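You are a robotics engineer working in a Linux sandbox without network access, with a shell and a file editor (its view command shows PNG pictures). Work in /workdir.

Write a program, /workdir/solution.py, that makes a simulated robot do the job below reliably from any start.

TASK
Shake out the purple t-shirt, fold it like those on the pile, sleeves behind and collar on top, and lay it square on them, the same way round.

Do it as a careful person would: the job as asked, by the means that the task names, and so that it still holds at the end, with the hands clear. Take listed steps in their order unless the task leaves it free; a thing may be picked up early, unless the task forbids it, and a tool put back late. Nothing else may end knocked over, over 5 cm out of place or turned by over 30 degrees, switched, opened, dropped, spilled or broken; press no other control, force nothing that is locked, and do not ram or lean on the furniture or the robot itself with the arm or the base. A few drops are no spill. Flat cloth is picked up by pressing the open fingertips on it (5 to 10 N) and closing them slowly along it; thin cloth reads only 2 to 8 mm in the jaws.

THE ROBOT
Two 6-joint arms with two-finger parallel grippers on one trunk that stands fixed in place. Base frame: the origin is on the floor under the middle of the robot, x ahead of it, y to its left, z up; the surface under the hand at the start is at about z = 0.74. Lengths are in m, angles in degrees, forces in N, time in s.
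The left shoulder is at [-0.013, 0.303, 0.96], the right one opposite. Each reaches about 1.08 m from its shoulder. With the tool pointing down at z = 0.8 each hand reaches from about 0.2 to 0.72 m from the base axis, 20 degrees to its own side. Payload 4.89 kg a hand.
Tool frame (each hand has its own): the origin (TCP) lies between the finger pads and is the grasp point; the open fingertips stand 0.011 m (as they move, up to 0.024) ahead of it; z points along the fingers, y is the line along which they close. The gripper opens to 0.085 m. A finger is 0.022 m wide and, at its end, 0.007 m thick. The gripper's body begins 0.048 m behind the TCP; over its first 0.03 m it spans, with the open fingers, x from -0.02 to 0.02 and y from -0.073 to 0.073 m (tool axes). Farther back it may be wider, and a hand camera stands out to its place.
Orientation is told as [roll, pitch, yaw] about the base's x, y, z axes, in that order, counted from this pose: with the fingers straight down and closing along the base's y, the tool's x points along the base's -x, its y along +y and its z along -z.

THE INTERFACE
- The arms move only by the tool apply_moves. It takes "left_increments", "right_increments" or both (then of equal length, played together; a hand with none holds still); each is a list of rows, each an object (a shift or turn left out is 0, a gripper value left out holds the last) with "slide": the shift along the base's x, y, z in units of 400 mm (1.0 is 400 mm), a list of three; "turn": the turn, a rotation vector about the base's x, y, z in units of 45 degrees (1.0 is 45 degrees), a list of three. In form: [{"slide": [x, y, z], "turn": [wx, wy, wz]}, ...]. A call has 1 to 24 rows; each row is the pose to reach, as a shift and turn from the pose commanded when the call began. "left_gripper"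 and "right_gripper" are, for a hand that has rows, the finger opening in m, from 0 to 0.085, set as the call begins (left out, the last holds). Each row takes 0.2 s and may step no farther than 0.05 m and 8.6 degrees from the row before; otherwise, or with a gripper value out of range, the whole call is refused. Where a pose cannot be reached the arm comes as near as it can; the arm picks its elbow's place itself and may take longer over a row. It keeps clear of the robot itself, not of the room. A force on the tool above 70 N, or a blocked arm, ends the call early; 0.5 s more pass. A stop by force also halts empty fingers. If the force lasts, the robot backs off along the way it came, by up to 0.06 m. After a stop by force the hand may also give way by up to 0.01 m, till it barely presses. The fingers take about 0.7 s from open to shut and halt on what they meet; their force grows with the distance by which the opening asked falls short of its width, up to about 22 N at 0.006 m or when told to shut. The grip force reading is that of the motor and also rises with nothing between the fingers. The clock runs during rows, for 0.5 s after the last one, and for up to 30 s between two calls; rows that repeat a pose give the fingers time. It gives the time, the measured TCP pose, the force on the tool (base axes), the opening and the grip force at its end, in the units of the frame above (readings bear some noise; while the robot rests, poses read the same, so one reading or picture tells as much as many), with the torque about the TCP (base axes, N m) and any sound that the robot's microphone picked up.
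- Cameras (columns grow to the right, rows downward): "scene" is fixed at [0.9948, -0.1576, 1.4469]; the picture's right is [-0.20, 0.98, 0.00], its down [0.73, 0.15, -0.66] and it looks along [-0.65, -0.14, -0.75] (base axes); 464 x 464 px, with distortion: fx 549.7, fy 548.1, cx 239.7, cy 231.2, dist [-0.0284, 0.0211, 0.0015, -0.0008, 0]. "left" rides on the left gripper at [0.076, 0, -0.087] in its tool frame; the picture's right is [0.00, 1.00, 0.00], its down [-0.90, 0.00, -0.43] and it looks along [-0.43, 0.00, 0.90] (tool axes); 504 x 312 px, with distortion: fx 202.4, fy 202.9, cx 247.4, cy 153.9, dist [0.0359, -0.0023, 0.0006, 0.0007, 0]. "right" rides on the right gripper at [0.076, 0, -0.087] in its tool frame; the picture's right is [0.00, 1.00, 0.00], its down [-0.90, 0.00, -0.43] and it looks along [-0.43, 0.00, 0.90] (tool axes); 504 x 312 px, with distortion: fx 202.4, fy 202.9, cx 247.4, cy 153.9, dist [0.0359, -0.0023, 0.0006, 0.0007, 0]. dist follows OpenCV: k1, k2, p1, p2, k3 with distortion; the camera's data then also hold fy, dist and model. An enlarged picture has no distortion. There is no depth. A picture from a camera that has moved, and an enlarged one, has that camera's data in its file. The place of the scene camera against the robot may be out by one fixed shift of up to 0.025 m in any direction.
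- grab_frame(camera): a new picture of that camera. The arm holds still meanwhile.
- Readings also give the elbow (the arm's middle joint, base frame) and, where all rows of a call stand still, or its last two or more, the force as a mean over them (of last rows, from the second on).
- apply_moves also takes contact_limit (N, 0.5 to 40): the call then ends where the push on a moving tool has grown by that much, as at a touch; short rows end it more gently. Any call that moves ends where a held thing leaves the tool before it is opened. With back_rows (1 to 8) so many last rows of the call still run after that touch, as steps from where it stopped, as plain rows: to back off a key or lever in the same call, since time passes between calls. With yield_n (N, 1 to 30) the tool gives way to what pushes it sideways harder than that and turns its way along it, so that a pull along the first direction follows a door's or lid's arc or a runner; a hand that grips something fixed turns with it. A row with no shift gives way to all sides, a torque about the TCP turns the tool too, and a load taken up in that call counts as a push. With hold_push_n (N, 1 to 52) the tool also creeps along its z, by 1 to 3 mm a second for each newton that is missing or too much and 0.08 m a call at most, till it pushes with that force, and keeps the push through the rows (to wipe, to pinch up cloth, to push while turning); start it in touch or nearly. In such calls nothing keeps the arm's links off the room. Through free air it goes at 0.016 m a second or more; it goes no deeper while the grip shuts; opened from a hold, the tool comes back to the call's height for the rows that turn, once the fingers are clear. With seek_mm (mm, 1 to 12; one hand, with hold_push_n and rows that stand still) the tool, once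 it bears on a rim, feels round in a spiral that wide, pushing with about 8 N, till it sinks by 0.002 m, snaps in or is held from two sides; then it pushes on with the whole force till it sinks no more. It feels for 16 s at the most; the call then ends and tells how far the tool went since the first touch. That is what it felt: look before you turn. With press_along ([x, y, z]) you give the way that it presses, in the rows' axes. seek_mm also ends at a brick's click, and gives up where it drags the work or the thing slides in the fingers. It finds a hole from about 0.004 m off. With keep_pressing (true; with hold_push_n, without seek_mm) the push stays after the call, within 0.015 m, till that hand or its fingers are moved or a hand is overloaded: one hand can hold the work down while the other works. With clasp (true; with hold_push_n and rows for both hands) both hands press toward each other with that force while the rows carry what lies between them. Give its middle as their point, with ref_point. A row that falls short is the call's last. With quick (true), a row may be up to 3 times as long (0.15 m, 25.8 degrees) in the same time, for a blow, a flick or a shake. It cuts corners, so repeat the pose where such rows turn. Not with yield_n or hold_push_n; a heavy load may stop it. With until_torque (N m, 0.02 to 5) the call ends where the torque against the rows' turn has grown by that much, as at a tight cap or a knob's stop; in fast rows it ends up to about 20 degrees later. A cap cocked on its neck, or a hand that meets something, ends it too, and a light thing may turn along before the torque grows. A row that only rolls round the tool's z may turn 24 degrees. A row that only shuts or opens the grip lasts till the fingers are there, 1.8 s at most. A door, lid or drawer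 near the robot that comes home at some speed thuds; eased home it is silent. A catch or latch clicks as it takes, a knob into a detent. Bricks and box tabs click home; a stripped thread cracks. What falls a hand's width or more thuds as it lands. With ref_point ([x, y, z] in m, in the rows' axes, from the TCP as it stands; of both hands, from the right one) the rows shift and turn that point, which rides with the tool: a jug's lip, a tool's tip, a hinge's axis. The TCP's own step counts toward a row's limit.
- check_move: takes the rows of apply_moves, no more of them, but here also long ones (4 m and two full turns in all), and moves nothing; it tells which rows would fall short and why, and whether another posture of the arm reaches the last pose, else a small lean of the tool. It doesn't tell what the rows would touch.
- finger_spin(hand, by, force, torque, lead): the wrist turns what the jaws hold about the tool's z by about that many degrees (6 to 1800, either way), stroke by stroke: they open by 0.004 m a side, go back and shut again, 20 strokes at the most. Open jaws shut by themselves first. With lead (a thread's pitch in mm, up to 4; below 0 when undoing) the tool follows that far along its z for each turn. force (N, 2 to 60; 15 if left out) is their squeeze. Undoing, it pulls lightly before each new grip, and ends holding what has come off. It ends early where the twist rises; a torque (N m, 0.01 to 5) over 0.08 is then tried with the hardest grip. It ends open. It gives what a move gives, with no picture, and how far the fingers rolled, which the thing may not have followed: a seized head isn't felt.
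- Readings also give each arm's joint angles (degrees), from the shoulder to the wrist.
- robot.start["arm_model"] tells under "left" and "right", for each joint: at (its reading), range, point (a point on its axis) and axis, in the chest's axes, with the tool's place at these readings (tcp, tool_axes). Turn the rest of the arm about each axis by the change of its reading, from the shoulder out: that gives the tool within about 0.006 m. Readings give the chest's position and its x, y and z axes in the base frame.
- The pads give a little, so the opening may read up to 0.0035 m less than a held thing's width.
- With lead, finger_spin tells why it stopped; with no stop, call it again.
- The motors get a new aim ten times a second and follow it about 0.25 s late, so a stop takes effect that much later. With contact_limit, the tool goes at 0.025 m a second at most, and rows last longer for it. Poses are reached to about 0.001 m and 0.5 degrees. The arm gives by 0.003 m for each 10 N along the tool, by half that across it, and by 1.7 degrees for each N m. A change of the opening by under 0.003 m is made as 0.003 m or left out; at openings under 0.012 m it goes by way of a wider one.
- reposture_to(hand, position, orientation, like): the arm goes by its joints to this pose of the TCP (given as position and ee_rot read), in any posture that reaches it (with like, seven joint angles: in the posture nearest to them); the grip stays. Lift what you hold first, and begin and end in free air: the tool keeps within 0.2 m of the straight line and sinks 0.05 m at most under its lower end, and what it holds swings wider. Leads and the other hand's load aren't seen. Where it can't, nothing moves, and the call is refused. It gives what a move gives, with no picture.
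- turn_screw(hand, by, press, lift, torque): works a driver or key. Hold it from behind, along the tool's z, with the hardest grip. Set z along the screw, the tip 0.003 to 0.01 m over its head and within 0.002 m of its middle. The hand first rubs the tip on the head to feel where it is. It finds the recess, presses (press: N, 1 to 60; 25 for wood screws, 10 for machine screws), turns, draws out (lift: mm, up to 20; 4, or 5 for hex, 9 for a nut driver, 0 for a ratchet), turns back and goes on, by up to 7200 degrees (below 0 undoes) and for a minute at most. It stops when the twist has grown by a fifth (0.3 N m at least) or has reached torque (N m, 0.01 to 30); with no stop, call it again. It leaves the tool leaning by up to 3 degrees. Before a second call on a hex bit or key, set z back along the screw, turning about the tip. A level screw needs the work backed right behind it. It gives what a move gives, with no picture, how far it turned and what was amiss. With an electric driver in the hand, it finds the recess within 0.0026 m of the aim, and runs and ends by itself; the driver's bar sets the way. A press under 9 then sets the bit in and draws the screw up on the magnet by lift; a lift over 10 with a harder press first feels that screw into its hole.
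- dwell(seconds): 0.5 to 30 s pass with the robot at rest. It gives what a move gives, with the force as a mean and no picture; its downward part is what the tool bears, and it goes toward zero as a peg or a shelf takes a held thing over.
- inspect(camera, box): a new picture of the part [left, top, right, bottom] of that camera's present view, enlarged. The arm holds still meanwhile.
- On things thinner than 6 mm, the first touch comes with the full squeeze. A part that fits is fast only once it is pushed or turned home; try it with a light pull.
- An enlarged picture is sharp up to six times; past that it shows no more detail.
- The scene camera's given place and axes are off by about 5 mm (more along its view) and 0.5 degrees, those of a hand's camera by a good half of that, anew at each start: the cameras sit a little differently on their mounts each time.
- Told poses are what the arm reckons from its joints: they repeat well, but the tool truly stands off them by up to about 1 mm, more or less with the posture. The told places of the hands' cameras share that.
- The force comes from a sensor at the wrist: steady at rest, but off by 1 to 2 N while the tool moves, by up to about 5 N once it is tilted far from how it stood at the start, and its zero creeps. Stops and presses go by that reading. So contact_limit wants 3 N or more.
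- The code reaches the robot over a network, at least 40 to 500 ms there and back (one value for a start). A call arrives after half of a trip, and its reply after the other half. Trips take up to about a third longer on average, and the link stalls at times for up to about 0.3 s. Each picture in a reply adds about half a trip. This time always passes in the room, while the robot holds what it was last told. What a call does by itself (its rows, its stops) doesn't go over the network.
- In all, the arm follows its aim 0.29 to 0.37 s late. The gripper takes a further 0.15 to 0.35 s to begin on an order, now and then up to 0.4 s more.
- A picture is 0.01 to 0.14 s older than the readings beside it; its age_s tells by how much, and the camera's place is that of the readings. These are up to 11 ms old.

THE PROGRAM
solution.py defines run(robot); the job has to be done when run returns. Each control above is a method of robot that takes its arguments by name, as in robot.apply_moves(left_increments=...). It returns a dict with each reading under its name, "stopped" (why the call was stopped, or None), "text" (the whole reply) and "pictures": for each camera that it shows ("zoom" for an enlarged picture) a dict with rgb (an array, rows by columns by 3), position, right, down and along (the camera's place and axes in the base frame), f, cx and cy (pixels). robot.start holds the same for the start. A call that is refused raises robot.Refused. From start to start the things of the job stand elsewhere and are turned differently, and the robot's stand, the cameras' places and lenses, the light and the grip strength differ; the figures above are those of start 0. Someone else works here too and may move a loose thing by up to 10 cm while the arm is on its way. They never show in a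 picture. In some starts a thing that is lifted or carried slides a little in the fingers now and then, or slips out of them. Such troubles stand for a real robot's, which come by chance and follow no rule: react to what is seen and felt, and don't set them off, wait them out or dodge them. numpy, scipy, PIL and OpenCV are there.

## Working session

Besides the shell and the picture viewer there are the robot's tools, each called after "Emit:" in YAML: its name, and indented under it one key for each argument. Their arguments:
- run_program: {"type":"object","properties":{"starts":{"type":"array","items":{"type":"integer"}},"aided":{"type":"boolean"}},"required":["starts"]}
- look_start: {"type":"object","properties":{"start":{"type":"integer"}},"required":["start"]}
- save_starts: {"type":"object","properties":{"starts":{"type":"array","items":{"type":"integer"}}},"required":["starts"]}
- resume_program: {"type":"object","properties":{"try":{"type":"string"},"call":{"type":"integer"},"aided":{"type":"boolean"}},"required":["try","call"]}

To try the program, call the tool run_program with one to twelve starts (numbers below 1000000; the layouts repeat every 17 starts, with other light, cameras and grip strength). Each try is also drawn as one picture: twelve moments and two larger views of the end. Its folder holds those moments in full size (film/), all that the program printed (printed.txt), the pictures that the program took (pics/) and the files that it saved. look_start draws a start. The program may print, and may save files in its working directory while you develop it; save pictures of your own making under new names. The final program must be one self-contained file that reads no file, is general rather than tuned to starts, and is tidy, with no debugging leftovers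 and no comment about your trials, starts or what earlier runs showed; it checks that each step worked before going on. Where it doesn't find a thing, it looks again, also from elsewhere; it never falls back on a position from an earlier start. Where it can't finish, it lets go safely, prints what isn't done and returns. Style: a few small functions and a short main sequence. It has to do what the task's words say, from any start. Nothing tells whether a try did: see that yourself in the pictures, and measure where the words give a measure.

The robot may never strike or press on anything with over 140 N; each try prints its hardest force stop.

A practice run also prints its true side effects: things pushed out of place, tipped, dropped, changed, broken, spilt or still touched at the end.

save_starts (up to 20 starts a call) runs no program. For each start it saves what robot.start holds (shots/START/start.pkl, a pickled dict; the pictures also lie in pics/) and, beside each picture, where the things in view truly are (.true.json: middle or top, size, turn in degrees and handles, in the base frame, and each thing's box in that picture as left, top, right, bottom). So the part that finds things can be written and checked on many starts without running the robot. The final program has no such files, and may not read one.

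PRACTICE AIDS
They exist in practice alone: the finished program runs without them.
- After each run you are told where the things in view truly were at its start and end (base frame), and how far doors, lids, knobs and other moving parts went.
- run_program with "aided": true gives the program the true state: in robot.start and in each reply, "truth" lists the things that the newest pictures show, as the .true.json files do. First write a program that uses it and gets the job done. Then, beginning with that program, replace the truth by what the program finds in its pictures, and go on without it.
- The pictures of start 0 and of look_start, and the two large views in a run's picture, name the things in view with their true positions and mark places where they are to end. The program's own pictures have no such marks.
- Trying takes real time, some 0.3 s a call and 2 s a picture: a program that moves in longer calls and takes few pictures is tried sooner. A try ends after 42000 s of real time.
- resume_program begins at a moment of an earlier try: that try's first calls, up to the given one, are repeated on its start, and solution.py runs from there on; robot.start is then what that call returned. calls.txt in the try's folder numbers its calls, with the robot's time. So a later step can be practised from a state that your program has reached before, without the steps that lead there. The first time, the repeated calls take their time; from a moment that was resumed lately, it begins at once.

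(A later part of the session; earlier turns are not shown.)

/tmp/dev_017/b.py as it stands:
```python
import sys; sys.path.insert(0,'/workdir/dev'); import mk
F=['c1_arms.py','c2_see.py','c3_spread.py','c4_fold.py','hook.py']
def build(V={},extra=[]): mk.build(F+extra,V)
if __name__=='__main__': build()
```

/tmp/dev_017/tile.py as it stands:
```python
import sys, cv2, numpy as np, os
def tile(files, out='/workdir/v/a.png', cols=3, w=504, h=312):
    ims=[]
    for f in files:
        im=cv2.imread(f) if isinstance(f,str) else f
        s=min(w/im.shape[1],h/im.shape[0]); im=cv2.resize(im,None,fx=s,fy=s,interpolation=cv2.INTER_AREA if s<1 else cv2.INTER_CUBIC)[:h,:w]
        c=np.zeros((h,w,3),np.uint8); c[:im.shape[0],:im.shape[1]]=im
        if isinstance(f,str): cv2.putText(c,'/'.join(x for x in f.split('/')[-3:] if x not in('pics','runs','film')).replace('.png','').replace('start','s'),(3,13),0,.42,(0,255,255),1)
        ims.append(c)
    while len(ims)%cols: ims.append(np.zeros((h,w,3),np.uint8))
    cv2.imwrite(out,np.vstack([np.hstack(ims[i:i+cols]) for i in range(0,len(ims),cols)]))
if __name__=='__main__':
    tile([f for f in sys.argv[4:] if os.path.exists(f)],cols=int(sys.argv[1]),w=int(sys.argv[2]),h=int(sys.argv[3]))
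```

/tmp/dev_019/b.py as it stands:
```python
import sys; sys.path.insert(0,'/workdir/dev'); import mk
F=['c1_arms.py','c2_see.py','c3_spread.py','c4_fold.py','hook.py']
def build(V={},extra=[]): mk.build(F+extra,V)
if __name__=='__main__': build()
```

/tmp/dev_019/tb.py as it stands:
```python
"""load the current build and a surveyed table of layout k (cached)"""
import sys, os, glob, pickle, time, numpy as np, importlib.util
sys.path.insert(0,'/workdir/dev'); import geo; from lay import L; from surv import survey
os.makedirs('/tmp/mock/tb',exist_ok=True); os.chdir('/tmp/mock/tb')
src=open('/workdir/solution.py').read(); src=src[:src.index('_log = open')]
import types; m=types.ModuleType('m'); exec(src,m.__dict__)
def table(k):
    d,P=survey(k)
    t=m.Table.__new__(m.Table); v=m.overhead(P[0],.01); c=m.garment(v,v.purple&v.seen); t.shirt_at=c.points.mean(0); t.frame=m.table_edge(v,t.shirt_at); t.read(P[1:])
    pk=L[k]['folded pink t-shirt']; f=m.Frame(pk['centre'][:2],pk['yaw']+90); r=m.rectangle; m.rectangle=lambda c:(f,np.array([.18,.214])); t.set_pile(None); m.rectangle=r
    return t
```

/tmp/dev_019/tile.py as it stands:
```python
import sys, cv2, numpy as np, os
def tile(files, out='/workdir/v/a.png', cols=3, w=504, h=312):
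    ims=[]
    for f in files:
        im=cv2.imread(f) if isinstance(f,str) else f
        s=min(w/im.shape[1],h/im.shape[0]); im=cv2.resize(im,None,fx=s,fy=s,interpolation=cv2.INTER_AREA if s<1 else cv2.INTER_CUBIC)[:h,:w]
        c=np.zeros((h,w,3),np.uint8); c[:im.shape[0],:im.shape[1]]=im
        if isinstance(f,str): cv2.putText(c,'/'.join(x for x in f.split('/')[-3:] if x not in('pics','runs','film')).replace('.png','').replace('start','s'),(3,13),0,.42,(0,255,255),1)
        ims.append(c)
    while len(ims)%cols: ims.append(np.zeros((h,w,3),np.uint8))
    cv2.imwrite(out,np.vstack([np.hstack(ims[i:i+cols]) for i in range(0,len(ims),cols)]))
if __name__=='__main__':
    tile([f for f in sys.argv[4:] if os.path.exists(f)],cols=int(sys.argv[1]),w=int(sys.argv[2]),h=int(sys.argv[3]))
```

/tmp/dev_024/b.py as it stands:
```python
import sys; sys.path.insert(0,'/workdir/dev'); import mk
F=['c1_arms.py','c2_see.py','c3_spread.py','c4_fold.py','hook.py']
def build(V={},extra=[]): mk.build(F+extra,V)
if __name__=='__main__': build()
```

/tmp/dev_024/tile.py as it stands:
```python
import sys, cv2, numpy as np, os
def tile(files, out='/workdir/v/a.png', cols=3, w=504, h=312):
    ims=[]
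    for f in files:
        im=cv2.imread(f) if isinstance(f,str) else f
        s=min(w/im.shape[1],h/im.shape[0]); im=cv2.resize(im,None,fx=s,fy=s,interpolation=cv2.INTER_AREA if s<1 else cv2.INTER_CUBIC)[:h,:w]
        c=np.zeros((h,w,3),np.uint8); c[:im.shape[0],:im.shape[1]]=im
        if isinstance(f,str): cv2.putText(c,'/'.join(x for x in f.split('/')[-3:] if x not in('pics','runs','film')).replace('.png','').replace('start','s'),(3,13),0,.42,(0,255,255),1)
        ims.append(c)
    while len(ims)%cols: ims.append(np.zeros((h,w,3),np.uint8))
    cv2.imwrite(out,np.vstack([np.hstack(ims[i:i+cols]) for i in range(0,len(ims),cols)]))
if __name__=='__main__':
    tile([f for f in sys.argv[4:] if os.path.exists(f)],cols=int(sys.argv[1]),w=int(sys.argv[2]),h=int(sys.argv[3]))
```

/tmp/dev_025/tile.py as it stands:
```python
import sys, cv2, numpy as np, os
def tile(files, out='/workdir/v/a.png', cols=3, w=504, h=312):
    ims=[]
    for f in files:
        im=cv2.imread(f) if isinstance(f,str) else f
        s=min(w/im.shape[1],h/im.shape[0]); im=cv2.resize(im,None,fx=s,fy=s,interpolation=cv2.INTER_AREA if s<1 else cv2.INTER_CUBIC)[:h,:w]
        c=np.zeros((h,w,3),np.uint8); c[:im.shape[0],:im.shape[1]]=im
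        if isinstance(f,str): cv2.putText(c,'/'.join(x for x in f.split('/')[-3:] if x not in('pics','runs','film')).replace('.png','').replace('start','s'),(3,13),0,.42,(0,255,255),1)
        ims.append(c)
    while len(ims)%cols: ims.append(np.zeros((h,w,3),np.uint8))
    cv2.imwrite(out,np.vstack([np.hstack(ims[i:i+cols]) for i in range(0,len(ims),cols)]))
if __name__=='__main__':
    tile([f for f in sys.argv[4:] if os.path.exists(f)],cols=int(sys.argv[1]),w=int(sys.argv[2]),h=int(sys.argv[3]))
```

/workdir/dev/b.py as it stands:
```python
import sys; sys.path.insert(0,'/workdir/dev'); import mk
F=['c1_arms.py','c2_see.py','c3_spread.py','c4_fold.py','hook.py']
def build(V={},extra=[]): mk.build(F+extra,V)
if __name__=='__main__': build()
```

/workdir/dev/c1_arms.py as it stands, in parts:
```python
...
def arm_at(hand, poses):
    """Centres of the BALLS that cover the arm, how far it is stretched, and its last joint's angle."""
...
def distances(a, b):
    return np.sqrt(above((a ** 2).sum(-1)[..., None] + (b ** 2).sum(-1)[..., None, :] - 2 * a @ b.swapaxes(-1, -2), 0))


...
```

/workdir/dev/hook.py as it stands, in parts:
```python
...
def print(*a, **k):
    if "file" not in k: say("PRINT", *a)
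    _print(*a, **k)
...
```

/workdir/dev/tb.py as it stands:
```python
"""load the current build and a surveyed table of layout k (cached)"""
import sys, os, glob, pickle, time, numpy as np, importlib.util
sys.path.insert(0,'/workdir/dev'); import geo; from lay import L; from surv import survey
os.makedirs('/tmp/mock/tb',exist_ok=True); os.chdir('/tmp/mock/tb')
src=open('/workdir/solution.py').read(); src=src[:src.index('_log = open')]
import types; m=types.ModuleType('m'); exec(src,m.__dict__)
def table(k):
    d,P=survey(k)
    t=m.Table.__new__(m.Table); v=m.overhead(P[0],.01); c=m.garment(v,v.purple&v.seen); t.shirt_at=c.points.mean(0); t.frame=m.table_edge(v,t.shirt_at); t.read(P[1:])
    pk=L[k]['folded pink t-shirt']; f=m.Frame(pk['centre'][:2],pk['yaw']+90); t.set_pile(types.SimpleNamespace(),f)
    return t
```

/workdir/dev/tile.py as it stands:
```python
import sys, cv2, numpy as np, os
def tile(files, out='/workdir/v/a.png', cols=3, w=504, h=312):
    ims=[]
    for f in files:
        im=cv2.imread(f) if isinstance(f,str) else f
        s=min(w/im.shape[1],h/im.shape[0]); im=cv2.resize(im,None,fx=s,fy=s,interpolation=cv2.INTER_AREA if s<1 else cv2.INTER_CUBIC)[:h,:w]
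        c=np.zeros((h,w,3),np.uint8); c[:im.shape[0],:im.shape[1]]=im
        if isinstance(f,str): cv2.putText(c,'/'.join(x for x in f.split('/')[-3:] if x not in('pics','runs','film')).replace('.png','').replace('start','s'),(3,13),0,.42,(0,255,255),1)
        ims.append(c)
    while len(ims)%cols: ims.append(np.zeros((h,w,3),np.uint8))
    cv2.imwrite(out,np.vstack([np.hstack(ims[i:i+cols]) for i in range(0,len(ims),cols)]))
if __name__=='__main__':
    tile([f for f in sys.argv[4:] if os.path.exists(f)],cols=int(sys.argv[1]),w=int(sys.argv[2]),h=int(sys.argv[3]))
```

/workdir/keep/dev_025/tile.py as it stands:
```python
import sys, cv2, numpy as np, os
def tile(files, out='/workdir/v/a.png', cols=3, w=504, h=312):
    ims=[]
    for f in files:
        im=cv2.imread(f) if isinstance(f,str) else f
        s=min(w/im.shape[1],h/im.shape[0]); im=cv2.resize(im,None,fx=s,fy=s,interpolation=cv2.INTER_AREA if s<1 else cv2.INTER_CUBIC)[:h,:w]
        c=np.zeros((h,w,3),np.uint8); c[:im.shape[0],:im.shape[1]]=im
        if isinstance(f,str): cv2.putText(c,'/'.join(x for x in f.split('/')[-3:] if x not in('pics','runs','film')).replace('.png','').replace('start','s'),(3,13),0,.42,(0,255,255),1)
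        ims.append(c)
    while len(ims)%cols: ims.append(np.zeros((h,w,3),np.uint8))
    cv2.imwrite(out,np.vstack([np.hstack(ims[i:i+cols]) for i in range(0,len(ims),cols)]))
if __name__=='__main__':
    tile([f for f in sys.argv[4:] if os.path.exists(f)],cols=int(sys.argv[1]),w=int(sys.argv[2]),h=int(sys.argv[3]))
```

```bash
cd /workdir; sed "s/{'centre.*//" runs/032_start108/log.txt | cut -c1-230 | grep -v "peek"; ls runs/032_start108; python3 - <<'E'
import sys,glob; sys.path.insert(0,'/workdir/dev')
from tile import *
d='/workdir/runs/032_start108/'
ims=[cv2.resize(cv2.imread(f)[90:350,90:350],(490,490),interpolation=cv2.INTER_CUBIC) for f in sorted(glob.glob(d+'v0*.png'))][-4:]
ims+=[cv2.imread(f) for f in sorted(glob.glob(d+'p*scene.png'),key=os.path.getmtime)][-8:]
tile(ims,cols=4,w=490,h=490)
E
```

```text
 {'cap': 620}
 {}
 240.2   pile [0.38, -0.522] -31.0
 241.8   see purple 1 call 2 [0.762, -0.272] area 0.0407 emblem 0 whole True 
 244.6   see pink 1 call 4 [0.373, -0.522] area 0.0378 emblem 54 whole True 
 244.6   rect [0.372, -0.522] -30.0 [0.18, 0.212] extent [[-0.092, -0.109], [0.092, 0.113]]
 244.6   pile [0.372, -0.522] -30.0
 244.6 lay_on_pile call 4
 244.6   rect [0.764, -0.27] 54.0 [0.184, 0.224] extent [[-0.096, -0.114], [0.097, 0.122]]
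 244.6   delivery
 244.6   plan [[0.764, -0.27]] None cpu 3.7
 244.6   stopover
 244.6   plan [[0.764, -0.27]] (479, [([0.608, -0.22], 255)]) cpu 28.1
 244.6       left closing 54 askew 0 from [0.653, -0.304, 0.0, -6.068, 4.408, -36.0] to [0.56, -0.132, 0.025, 11.566, 28.679, -15.381] leans [8, 8, 8, 15, 8, 8, 15, 11, 17, 24, 31, 31, 31]
 244.6       right closing 54 askew 0 from [0.766, -0.386, 0.0, 18.203, -13.225, 144.0] to [0.694, -0.169, 0.025, 19.293, 13.794, 164.619] leans [22, 15, 15, 8, 17, 24, 27, 34, 34, 27, 17, 17, 24]
 285.0   pinch True ('left', 0.0083, [0.015, 0.019, 0.008], [-0.8, -2.7, 12.4]) ('right', 0.0067, [0.015, 0.019, 0.01], [-2.9, -1.8, 12.5])
 296.4   release ('left', 0.007, [0.0, 0.0, 0.0]) ('right', 0.0067, [0.0, 0.0, 0.0])
 300.1    route 4 tight 0.046 cost 67
 306.6   see purple 2 call 22 [0.605, -0.224] area 0.0432 emblem 35 whole True 
 306.6   rect [0.605, -0.224] 253.6 [0.188, 0.23] extent [[-0.104, -0.12], [0.101, 0.121]]
 306.6   delivery
 306.6   plan [[0.605, -0.224]] (324, [([0.372, -0.522], -30)]) cpu 3.9
 306.6       left closing -106 askew 0 from [0.701, -0.152, 0.0, 0.0, 0.0, -196.381] to [0.343, -0.422, 0.067, -13.976, 58.83, -120.014] leans [0, 0, 8, 17, 21, 32, 42, 48, 42, 32, 44, 60, 60]
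 306.6       right closing -106 askew 0 from [0.563, -0.112, 0.0, -28.782, 8.461, -16.381] to [0.271, -0.546, 0.067, -11.426, -12.276, 59.986] leans [30, 27, 17, 15, 8, 0, 0, 8, 15, 15, 15, 21, 17]
 306.6    route 7 tight 0.037 cost 100
 328.3   pinch True ('left', 0.0077, [-0.005, -0.024, 0.008], [0.6, 3.1, 13.4]) ('right', 0.008, [-0.006, -0.022, 0.012], [0.0, 2.3, 12.9])
 341.9   release ('left', 0.007, [-0.002, -0.0, 0.0]) ('right', 0.007, [0.0, 0.001, -0.0])
 343.5    SHORT 39 left hand out of reach, approached as far as the arm can: row 4 (row 4: the arm would meet the other arm; short by 0.012 m and 0.0 degrees)
 345.2    route 4 tight 0.078 cost 142
 345.2    STOP 40 stopped in row 1 (left hand): the arm was blocked (arm near the other arm); the commanded pose is now the measured one
 345.2    SHORT 40 left hand out of reach, approached as far as the arm can: row 1 (row 1: the arm would meet the other arm; short by 0.022 m and 0.0 degrees)
 345.2    SHORT 40 right hand out of reach, approached as far as the arm can: row 1 (row 1: the arm would meet the other arm; short by 0.018 m and 0.0 degrees)
 345.9    route 4 tight 0.078 cost 141
 345.9    SHORT 41 left hand out of reach, approached as far as the arm can: row 1 (row 1: the arm would meet the other arm; short by 0.032 m and 0.0 degrees)
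 345.9    SHORT 41 right hand out of reach, approached as far as the arm can: row 1 (row 1: the arm would meet the robot's body; short by 0.02 m and 0.0 degrees)
 346.9    SHORT 42 right hand out of reach, approached as far as the arm can: row 1 (row 1: the arm would meet the robot's body; short by 0.011 m and 4.0 degrees)
 347.8    SHORT 43 right hand out of reach, approached as far as the arm can: row 1 (row 1: the arm would meet the robot's body; short by 0.011 m and 4.0 degrees)
 348.8    SHORT 44 right hand out of reach, approached as far as the arm can: row 1 (row 1: the arm would meet the robot's body; short by 0.012 m and 4.0 degrees)
 349.8    SHORT 45 right hand out of reach, approached as far as the arm can: row 1 (row 1: the arm would meet the robot's body; short by 0.021 m and 0.0 degrees)
 350.7    SHORT 46 right hand out of reach, approached as far as the arm can: row 1 (row 1: the arm would meet the robot's body; short by 0.014 m and 3.0 degrees)
 351.7    SHORT 47 right hand out of reach, approached as far as the arm can: row 1 (row 1: the arm would meet the robot's body; short by 0.015 m and 3.0 degrees)
 352.6    SHORT 48 right hand out of reach, approached as far as the arm can: row 1 (row 1: the arm would meet the robot's body; short by 0.016 m and 4.0 degrees)
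 353.6    SHORT 49 right hand out of reach, approached as far as the arm can: row 1 (row 1: the arm would meet the robot's body; short by 0.021 m and 0.0 degrees)
 354.6    SHORT 50 right hand out of reach, approached as far as the arm can: row 1 (row 1: the arm would meet the robot's body; short by 0.015 m and 5.0 degrees)
 355.6    SHORT 51 right hand out of reach, approached as far as the arm can: row 1 (row 1: the arm would meet the robot's body; short by 0.016 m and 5.0 degrees)
 356.5    SHORT 52 right hand out of reach, approached as far as the arm can: row 1 (row 1: the arm would meet the robot's body; short by 0.017 m and 6.0 degrees)
 357.4    TRAVEL FAILED {'right': ([0.325, -0.506, 0.36, 4.754, -1.548, -18.035], [0.254, -0.536, 0.139, -11.67, -12.447, 60.016])}
 357.4    SHORT 54 right hand out of reach, approached as far as the arm can: row 1 (row 1: the arm would meet the robot's body; short by 0.021 m and 0.0 degrees)
 358.8    SHORT 55 right hand out of reach, approached as far as the arm can: row 1 (row 1: the arm would meet the robot's body; short by 0.056 m and 18.0 degrees)
 359.9    SHORT 56 right hand out of reach, approached as far as the arm can: row 1 (row 1: the arm would meet the robot's body; short by 0.056 m and 18.0 degrees)
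 360.9    SHORT 57 right hand out of reach, approached as far as the arm can: row 1 (row 1: the arm would meet the robot's body; short by 0.056 m and 18.0 degrees)
 362.1    SHORT 58 right hand out of reach, approached as far as the arm can: row 1 (row 1: the arm would meet the robot's body; short by 0.021 m and 0.0 degrees)
 363.1    SHORT 59 right hand out of reach, approached as far as the arm can: row 1 (row 1: the arm would meet the robot's body; short by 0.02 m and 7.0 degrees)
 364.0    SHORT 60 right hand out of reach, approached as far as the arm can: row 1 (row 1: the arm would meet the robot's body; short by 0.02 m and 7.0 degrees)
 365.1    SHORT 61 right hand out of reach, approached as far as the arm can: row 1 (row 1: the arm would meet the robot's body; short by 0.02 m and 7.0 degrees)
 366.0    SHORT 62 right hand out of reach, approached as far as the arm can: row 1 (row 1: the arm would meet the robot's body; short by 0.021 m and 0.0 degrees)
 367.0    SHORT 63 right hand out of reach, approached as far as the arm can: row 1 (row 1: the arm would meet the robot's body; short by 0.03 m and 7.0 degrees)
 368.1    SHORT 64 right hand out of reach, approached as far as the arm can: row 1 (row 1: the arm would meet the robot's body; short by 0.03 m and 7.0 degrees)
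 369.0    SHORT 65 right hand out of reach, approached as far as the arm can: row 1 (row 1: the arm would meet the robot's body; short by 0.03 m and 7.0 degrees)
 370.8    SHORT 66 right hand out of reach, approached as far as the arm can: row 1 (row 1: the arm would meet the robot's body; short by 0.021 m and 0.0 degrees)
 371.8    SHORT 67 right hand out of reach, approached as far as the arm can: row 1 (row 1: the arm would meet the robot's body; short by 0.02 m and 7.0 degrees)
 372.8    SHORT 68 right hand out of reach, approached as far as the arm can: row 1 (row 1: the arm would meet the robot's body; short by 0.02 m and 7.0 degrees)
 373.7    SHORT 69 right hand out of reach, approached as far as the arm can: row 1 (row 1: the arm would meet the robot's body; short by 0.02 m and 7.0 degrees)
 374.6    TRAVEL FAILED {'right': ([0.335, -0.498, 0.4, 4.358, -2.451, -29.358], [0.254, -0.536, 0.139, -11.67, -12.447, 60.016])}
 374.6    SHORT 71 right hand out of reach, approached as far as the arm can: row 1 (row 1: the arm would meet the robot's body; short by 0.021 m and 0.0 degrees)
 375.9    SHORT 72 right hand out of reach, approached as far as the arm can: row 1 (row 1: the arm would meet the robot's body; short by 0.064 m and 18.0 degrees)
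 376.8    SHORT 73 right hand out of reach, approached as far as the arm can: row 1 (row 1: the arm would meet the robot's body; short by 0.064 m and 18.0 degrees)
 377.8    SHORT 74 right hand out of reach, approached as far as the arm can: row 1 (row 1: the arm would meet the robot's body; short by 0.064 m and 18.0 degrees)
 378.7    SHORT 75 right hand out of reach, approached as far as the arm can: row 1 (row 1: the arm would meet the robot's body; short by 0.021 m and 0.0 degrees)
 379.6    SHORT 76 right hand out of reach, approached as far as the arm can: row 1 (row 1: the arm would meet the robot's body; short by 0.023 m and 7.0 degrees)
 380.7    SHORT 77 right hand out of reach, approached as far as the arm can: row 1 (row 1: the arm would meet the robot's body; short by 0.023 m and 7.0 degrees)
 381.6    SHORT 78 right hand out of reach, approached as far as the arm can: row 1 (row 1: the arm would meet the robot's body; short by 0.023 m and 7.0 degrees)
 382.6    SHORT 79 right hand out of reach, approached as far as the arm can: row 1 (row 1: the arm would meet the robot's body; short by 0.021 m and 0.0 degrees)
 383.5    SHORT 80 right hand out of reach, approached as far as the arm can: row 1 (row 1: the arm would meet the robot's body; short by 0.03 m and 7.0 degrees)
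 384.4    SHORT 81 right hand out of reach, approached as far as the arm can: row 1 (row 1: the arm would meet the robot's body; short by 0.03 m and 7.0 degrees)
 385.4    SHORT 82 right hand out of reach, approached as far as the arm can: row 1 (row 1: the arm would meet the robot's body; short by 0.03 m and 7.0 degrees)
 386.3    SHORT 83 right hand out of reach, approached as far as the arm can: row 1 (row 1: the arm would meet the robot's body; short by 0.021 m and 0.0 degrees)
 387.2    SHORT 84 right hand out of reach, approached as far as the arm can: row 1 (row 1: the arm would meet the robot's body; short by 0.023 m and 7.0 degrees)
 388.2    SHORT 85 right hand out of reach, approached as far as the arm can: row 1 (row 1: the arm would meet the robot's body; short by 0.023 m and 7.0 degrees)
 389.1    SHORT 86 right hand out of reach, approached as far as the arm can: row 1 (row 1: the arm would meet the robot's body; short by 0.023 m and 7.0 degrees)
 390.2    TRAVEL FAILED {'right': ([0.335, -0.498, 0.44, 4.341, -2.481, -29.745], [0.254, -0.536, 0.139, -11.67, -12.447, 60.016])}
 390.2   see purple 3 call 87 [0.364, -0.529] area 0.0404 emblem 55 whole False 
 390.2   rect [0.376, -0.524] -31.0 [0.218, 0.216] extent [[-0.113, -0.112], [0.121, 0.115]]
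 390.2   faults {'of anothe': 1.4, 'off the p': 0.81, 'askew': 0.12, 'ragged': 2.04, 'not showi': 1.41} edges [[-0.109, -0.103], [0.111, 0.111]] pile [0.18, 0.212]
 390.2 PRINT Not done: the shirt on the pile is of another size and ragged and not showing its front
 390.2    SHORT 88 right hand out of reach, approached as far as the arm can: row 1 (row 1: the arm would meet the robot's body; short by 0.021 m and 0.0 degrees)
 391.6    SHORT 89 right hand out of reach, approached as far as the arm can: row 1 (row 1: the arm would meet the robot's body; short by 0.068 m and 16.0 degrees)
 392.5    SHORT 90 right hand out of reach, approached as far as the arm can: row 1 (row 1: the arm would meet the robot's body; short by 0.068 m and 16.0 degrees)
 393.5    SHORT 91 right hand out of reach, approached as far as the arm can: row 1 (row 1: the arm would meet the robot's body; short by 0.068 m and 16.0 degrees)
 394.4    SHORT 92 right hand out of reach, approached as far as the arm can: row 1 (row 1: the arm would meet the robot's body; short by 0.021 m and 0.0 degrees)
 395.4    SHORT 93 right hand out of reach, approached as far as the arm can: row 1 (row 1: the arm would meet the robot's body; short by 0.03 m and 7.0 degrees)
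 396.3    SHORT 94 right hand out of reach, approached as far as the arm can: row 1 (row 1: the arm would meet the robot's body; short by 0.03 m and 7.0 degrees)
 397.2    SHORT 95 right hand out of reach, approached as far as the arm can: row 1 (row 1: the arm would meet the robot's body; short by 0.03 m and 7.0 degrees)
 398.2    SHORT 96 right hand out of reach, approached as far as the arm can: row 1 (row 1: the arm would meet the robot's body; short by 0.021 m and 0.0 degrees)
 399.1    SHORT 97 right hand out of reach, approached as far as the arm can: row 1 (row 1: the arm would meet the robot's body; short by 0.03 m and 7.0 degrees)
 400.0    SHORT 98 right hand out of reach, approached as far as the arm can: row 1 (row 1: the arm would meet the robot's body; short by 0.03 m and 7.0 degrees)
 401.0    SHORT 99 right hand out of reach, approached as far as the arm can: row 1 (row 1: the arm would meet the robot's body; short by 0.03 m and 7.0 degrees)
 401.9    SHORT 100 right hand out of reach, approached as far as the arm can: row 1 (row 1: the arm would meet the robot's body; short by 0.021 m and 0.0 degrees)
 402.9    SHORT 101 right hand out of reach, approached as far as the arm can: row 1 (row 1: the arm would meet the robot's body; short by 0.03 m and 7.0 degrees)
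 403.8    SHORT 102 right hand out of reach, approached as far as the arm can: row 1 (row 1: the arm would meet the robot's body; short by 0.03 m and 7.0 degrees)
 404.7    SHORT 103 right hand out of reach, approached as far as the arm can: row 1 (row 1: the arm would meet the robot's body; short by 0.03 m and 7.0 degrees)
 405.7    TRAVEL FAILED {}
 405.7 end
calls.txt
film
film.png
log.txt
p01_10_left.png
p01_11_right.png
p01_13_scene.png
p01_14_left.png
p01_15_right.png
p01_9_scene.png
p02_29_scene.png
p02_30_left.png
p02_31_right.png
p02_33_scene.png
p02_34_left.png
p02_35_right.png
pics
poses.txt
printed.txt
solution.py
v01_half.png
v02_placed.png
v03_placed.png
w01_half.png
w02_placed.png
w03_placed.png
```

View /workdir/v/a.png

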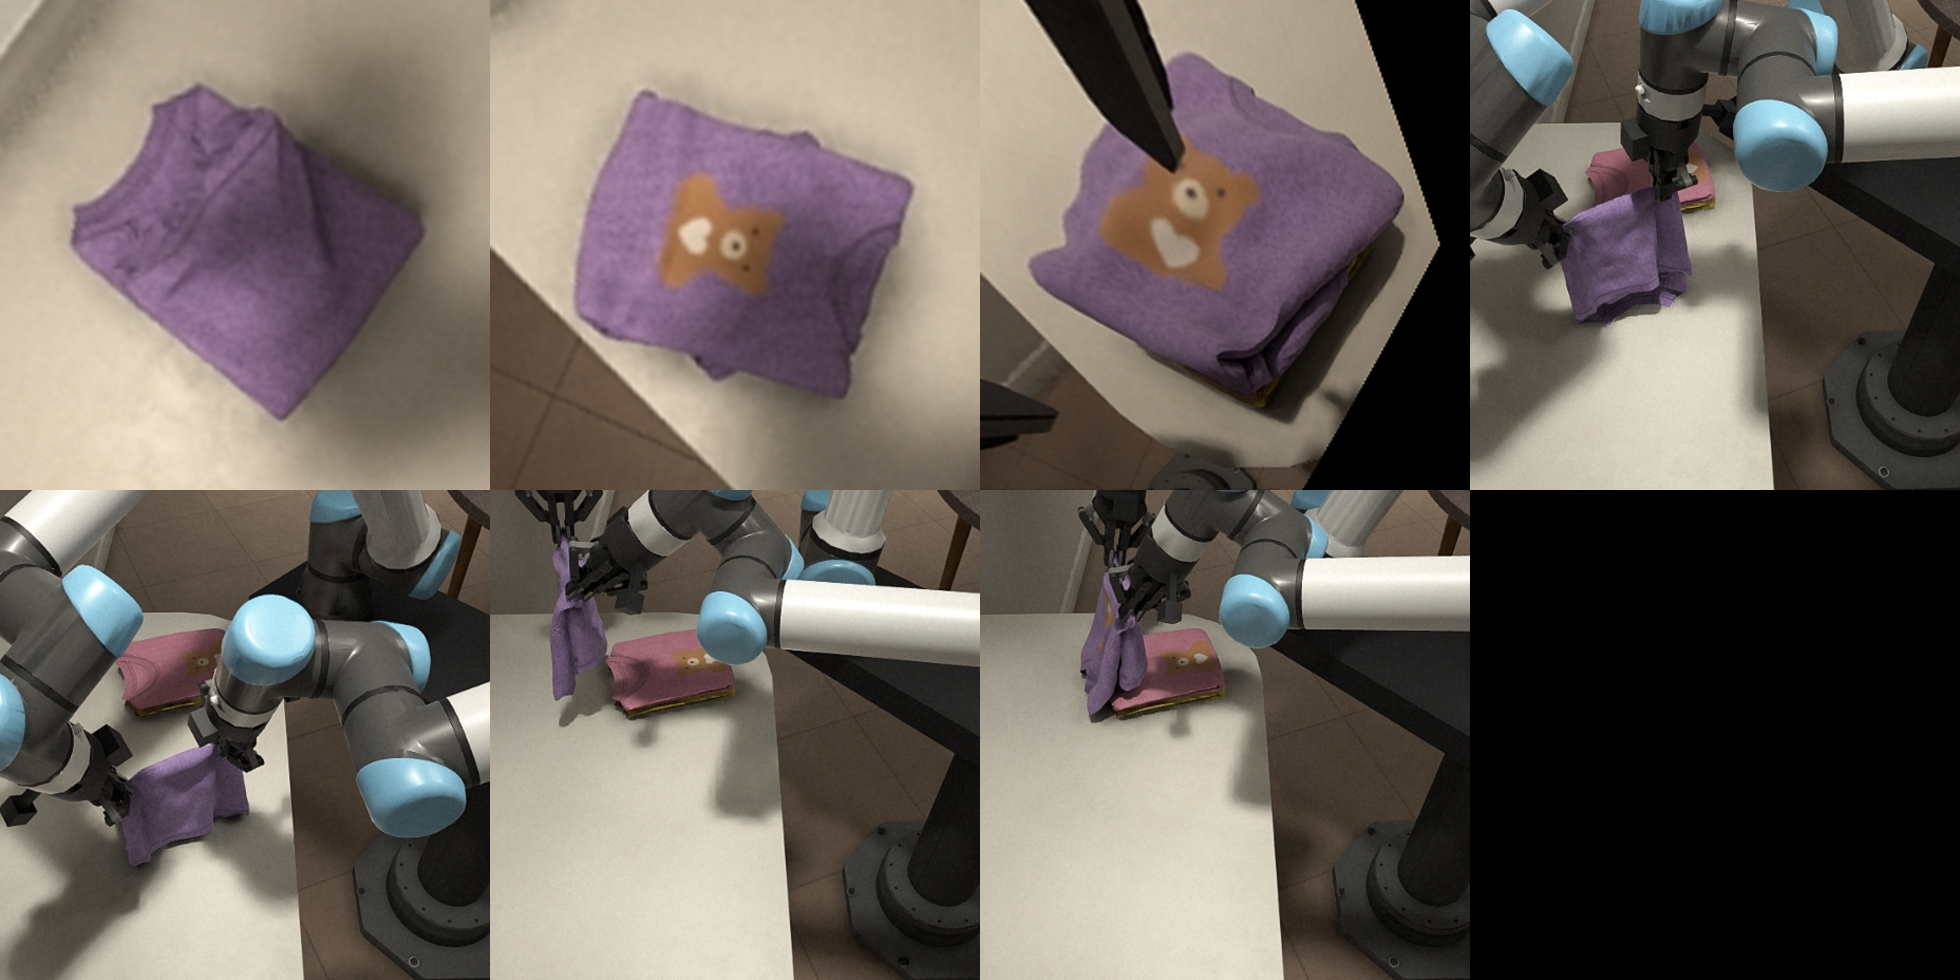

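```bash
cd /workdir; grep -E "^(27|28|32|36|37|38|39|40|41|42) " runs/032_start108/poses.txt | cut -c1-330; python3 dev/b.py; cat > dev/t_own.py <<'E'
from tb import *
def gaps(hand,p):
    b=m.arm_at(hand,np.array(p,float))[0]; d=m.distances(b[:,:7],b[:,16:])[0]; return (d.min(1)-m.OWN_ARM_GAP).round(3), d.argmin(1), (m.distances(b[:,7:10],b[:,16:])[0].min(1)).round(3)
for p in ([0.271,-0.546,0.067,-11.426,-12.276,59.986],[0.254,-0.536,0.139,-11.67,-12.447,60.016],[0.254,-0.536,0.16,-11.67,-12.447,60.016],[0.289,-0.56,0.067,-21.33,-16.622,60.119],[0.289,-0.56,0.16,-21.33,-16.622,60.119]): print(p,*gaps('right',p))
E
cd dev; python3 t_own.py; grep -h "robot's body" ../runs/0{25,29,30,31}*/log.txt | wc -l;  grep -c "robot's body" ../runs/0{25,29,30,31}*/log.txt | grep -v ":0"
```

```text
27 328.3 4 hold_push_n ('l', [0.695, -0.176, 0.771], [0.0, 0.3, 163.6], 0.0077, [34.3, 65.7, 0.0, 42.5, 108.4, 90.1, -162.0]) ('r', [0.545, -0.13, 0.771], [0.7, -30.6, -16.7], 0.008, [25.3, 35.2, 0.0, 124.9, 184.3, 109.3, 37.6])
28 333.9 24 ('l', [0.526, -0.5, 1.015], [42.6, -17.2, -130.8], 0.007, [55.1, 65.6, 0.0, 27.6, 138.5, 87.5, -67.9]) ('r', [0.454, -0.634, 1.024], [-3.7, -0.6, 56.5], 0.007, [-46.6, -8.3, 0.0, 116.2, 111.3, 88.6, -103.0])
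37 341.9 12 ('l', [0.337, -0.403, 0.819], [50.4, -39.6, -139.0], 0.007, [57.9, 60.0, 0.0, 84.9, 204.1, 73.6, -52.5]) ('r', [0.267, -0.551, 0.829], [-4.1, -16.8, 60.7], 0.007, [-83.0, -26.5, 0.0, 158.2, 120.5, 76.8, -144.4])
38 343.5 1 ('l', [0.338, -0.402, 0.819], [50.5, -39.6, -139.1], 0.0496, [57.8, 60.0, 0.0, 84.9, 204.2, 73.4, -52.6]) ('r', [0.266, -0.551, 0.829], [-4.0, -16.6, 60.6], 0.0499, [-82.9, -26.5, 0.0, 158.2, 120.5, 77.0, -144.2])
39 345.2 5 ('l', [0.321, -0.392, 0.88], [50.5, -39.6, -139.1], 0.0496, [58.6, 52.2, 0.0, 89.6, 201.1, 74.2, -52.2]) ('r', [0.249, -0.541, 0.896], [-4.0, -16.6, 60.6], 0.0499, [-87.9, -43.6, 0.0, 151.3, 95.5, 78.0, -149.2])
40 345.9 24 ('l', [0.321, -0.392, 0.88], [50.5, -39.6, -139.1], 0.064, [58.6, 52.2, 0.0, 89.6, 201.1, 74.2, -52.2]) ('r', [0.249, -0.541, 0.896], [-4.0, -16.6, 60.6], 0.0707, [-87.9, -43.6, 0.0, 151.3, 95.5, 78.0, -149.2])
41 346.9 24 ('l', [0.321, -0.392, 0.88], [50.5, -39.6, -139.1], 0.0851, [58.6, 52.2, 0.0, 89.6, 201.1, 74.2, -52.2]) ('r', [0.249, -0.541, 0.901], [-4.0, -16.6, 60.6], 0.0848, [-87.9, -44.0, 0.0, 150.6, 94.4, 78.0, -149.2])
42 347.8 24 ('l', [0.326, -0.354, 0.888], [44.1, -42.1, -132.1], 0.0851, [56.6, 47.2, 0.0, 96.3, 199.6, 73.0, -48.7]) ('r', [0.249, -0.541, 0.901], [-4.0, -16.6, 60.6], 0.0848, [-87.9, -44.0, 0.0, 150.6, 94.4, 78.0, -149.2])
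[]
[0.271, -0.546, 0.067, -11.426, -12.276, 59.986] [0.052 0.015 0.001 0.005 0.091 0.035 0.002] [3 3 3 3 3 3 2] [0.247 0.12  0.168]
[0.254, -0.536, 0.139, -11.67, -12.447, 60.016] [-0.005 -0.024 -0.015  0.012  0.058  0.058  0.044] [3 3 3 3 3 3 2] [0.277 0.173 0.206]
[0.254, -0.536, 0.16, -11.67, -12.447, 60.016] [-0.01  -0.022 -0.006  0.025  0.06   0.073  0.059] [3 3 3 3 3 3 2] [0.293 0.191 0.221]
[0.289, -0.56, 0.067, -21.33, -16.622, 60.119] [0.056 0.02  0.006 0.01  0.098 0.04  0.007] [3 3 3 3 3 3 2] [0.252 0.126 0.172]
[0.289, -0.56, 0.16, -21.33, -16.622, 60.119] [0.021 0.006 0.017 0.043 0.083 0.087 0.067] [3 3 3 3 3 3 2] [0.305 0.196 0.228]
5
../runs/025_start36/log.txt:1
../runs/029_start53/log.txt:1
../runs/029_start60/log.txt:1
../runs/031_start108/log.txt:2
```

```bash
cd /workdir; python3 - <<'E'
import sys,glob; sys.path.insert(0,'/workdir/dev')
from tile import *
d='/workdir/runs/032_start108/'
print(sorted(os.listdir(d+'film')))
fs=sorted(glob.glob(d+'film/*'))[-4:]
tile([cv2.imread(f) for f in fs],cols=4,w=500,h=500)
E
```

```text
['00_237s.png', '01_279s.png', '02_290s.png', '03_293s.png', '04_317s.png', '05_335s.png', '06_335s.png', '07_338s.png', '08_356s.png', '09_376s.png', '10_396s.png', '11_406s.png']
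```

View /workdir/v/a.png

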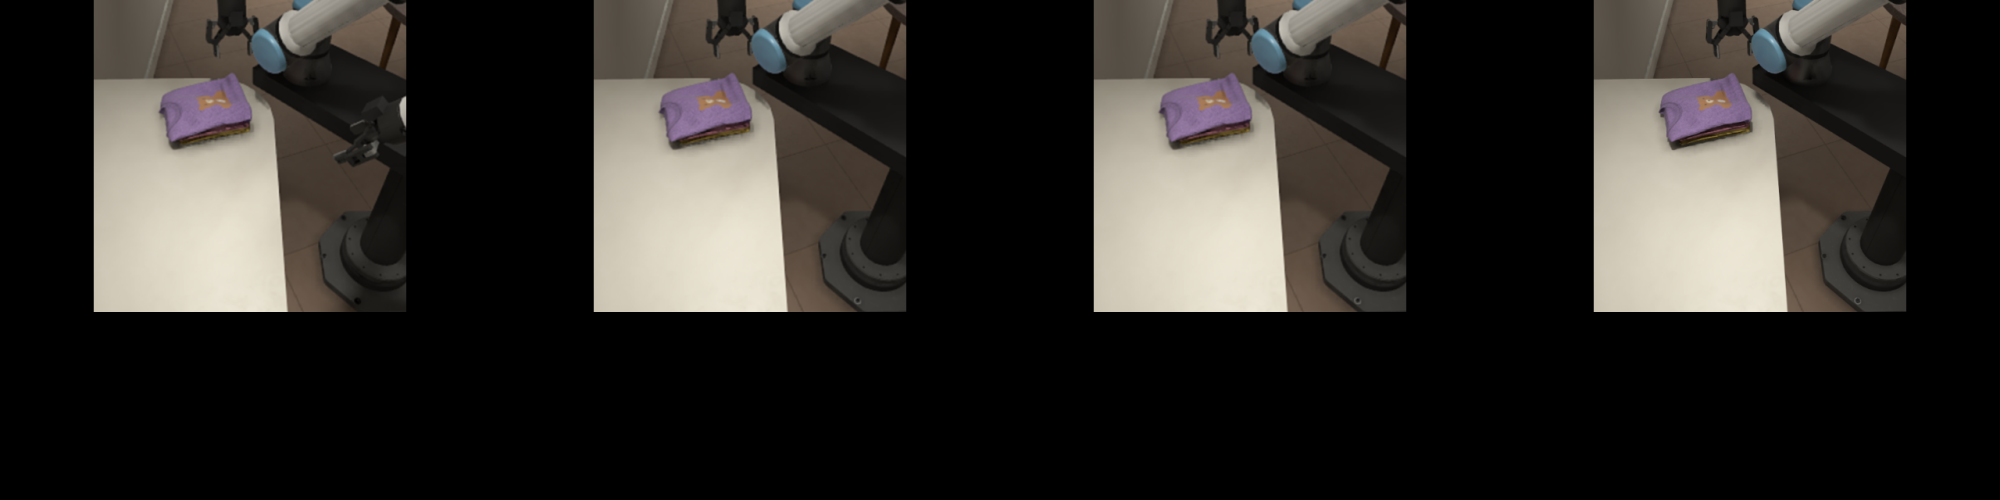

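```bash
cd /workdir; for d in runs/029_*; do echo $d $(stat -c %y $d/solution.py | cut -c12-19) $(stat -c %y $d/v01_.png | cut -c12-19) $(stat -c %y $d/log.txt | cut -c12-19) $(tail -1 $d/calls.txt); done; grep "see purple 3" runs/030_start51/log.txt | cut -c1-900; ls runs/025_start{31,49,63}/w*; python3 - <<'E'
import sys,glob; sys.path.insert(0,'/workdir/dev')
from tile import *
ims=[]
for s in (31,49,63):
    fs=sorted(glob.glob(f'/workdir/runs/025_start{s}/w*.png')); i=[k for k,f in enumerate(fs) if 'placed' in f][0]
    for f in fs[i-1:i+1]:
        im=cv2.imread(f); im=np.clip(im*(215/max(60,np.percentile(im,90))),0,255).astype(np.uint8); cv2.putText(im,str(s),(3,24),0,.9,(0,0,255),2); ims.append(im)
tile(ims,cols=6,w=330,h=330)
E
```

```text
runs/029_start108 17:44:13 17:44:19 19:42:21 258 622.2 s apply_moves
runs/029_start48 17:44:24 17:44:32 19:33:34 216 606.6 s apply_moves
runs/029_start50 17:44:13 17:44:16 19:30:10 238 608.6 s apply_moves
runs/029_start51 17:44:26 17:44:36 19:34:39 252 627.6 s apply_moves
runs/029_start53 17:44:14 17:44:19 19:34:28 211 616.3 s apply_moves
runs/029_start54 17:44:22 17:44:27 19:43:44 238 617.5 s apply_moves
runs/029_start56 17:44:25 17:44:33 19:36:51 205 615.8 s apply_moves
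runs/029_start59 17:44:14 17:44:19 19:34:43 231 603.7 s apply_moves
runs/029_start60 17:44:14 17:44:19 19:32:16 233 614.2 s apply_moves
runs/029_start62 17:44:26 17:44:35 19:40:24 243 632.9 s apply_moves
runs/029_start64 17:44:13 17:44:17 19:32:59 234 619.2 s apply_moves
runs/029_start66 17:44:25 17:44:35 19:39:12 221 620.2 s apply_moves
 358.0   see purple 3 call 35 [0.469, -0.655] area 0.0405 emblem 43 whole True {'centre': [0.462, -0.651, 0.8], 'corners': [[0.586, -0.712, 0.787], [0.509, -0.535, 0.797], [0.348, -0.608, 0.797], [0.424, -0.791, 0.787]], 'top_z': 0.826, 'own_corners': [[0.562, -0.665, 0.784], [0.427, -0.728, 0.787], [0.435, -0.684, 0.814], [0.512, -0.651, 0.794]], 'lies_open': 0.29, 'neck': [0.489, -0.765, 0.783]} {'centre': [0.46, -0.655, 0.771], 'size': [0.189, 0.229, 0.021], 'yaw': -156.0, 'tilt': 0, 'foot_top_z': [0.761, 0.782]}
runs/025_start31/w11_half.png
runs/025_start31/w12_placed.png
runs/025_start49/w12_half.png
runs/025_start49/w13_placed.png
runs/025_start49/w14_placed.png
runs/025_start49/w15_tug.png
runs/025_start49/w16_tug.png
runs/025_start49/w17_tug.png
runs/025_start63/w13_half.png
runs/025_start63/w14_half.png
runs/025_start63/w15_placed.png
```

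View /workdir/v/a.png

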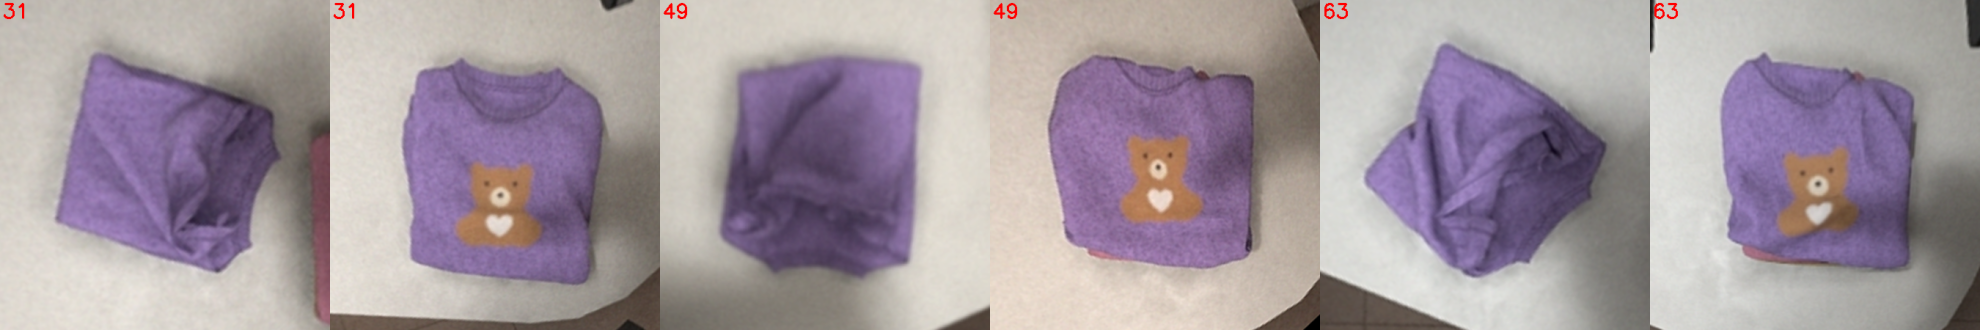

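```bash
cd /workdir; ls; wc -l dev/c*.py dev/hook.py; ls runs | tail -5
```

```text
__pycache__
dev
keep
pics
runs
shots
solution.py
start0
v
  404 dev/c1_arms.py
  197 dev/c2_see.py
  255 dev/c3_spread.py
  295 dev/c4_fold.py
   11 dev/col.py
   91 dev/hook.py
 1253 total
029_start64
029_start66
030_start51
031_start108
032_start108
```

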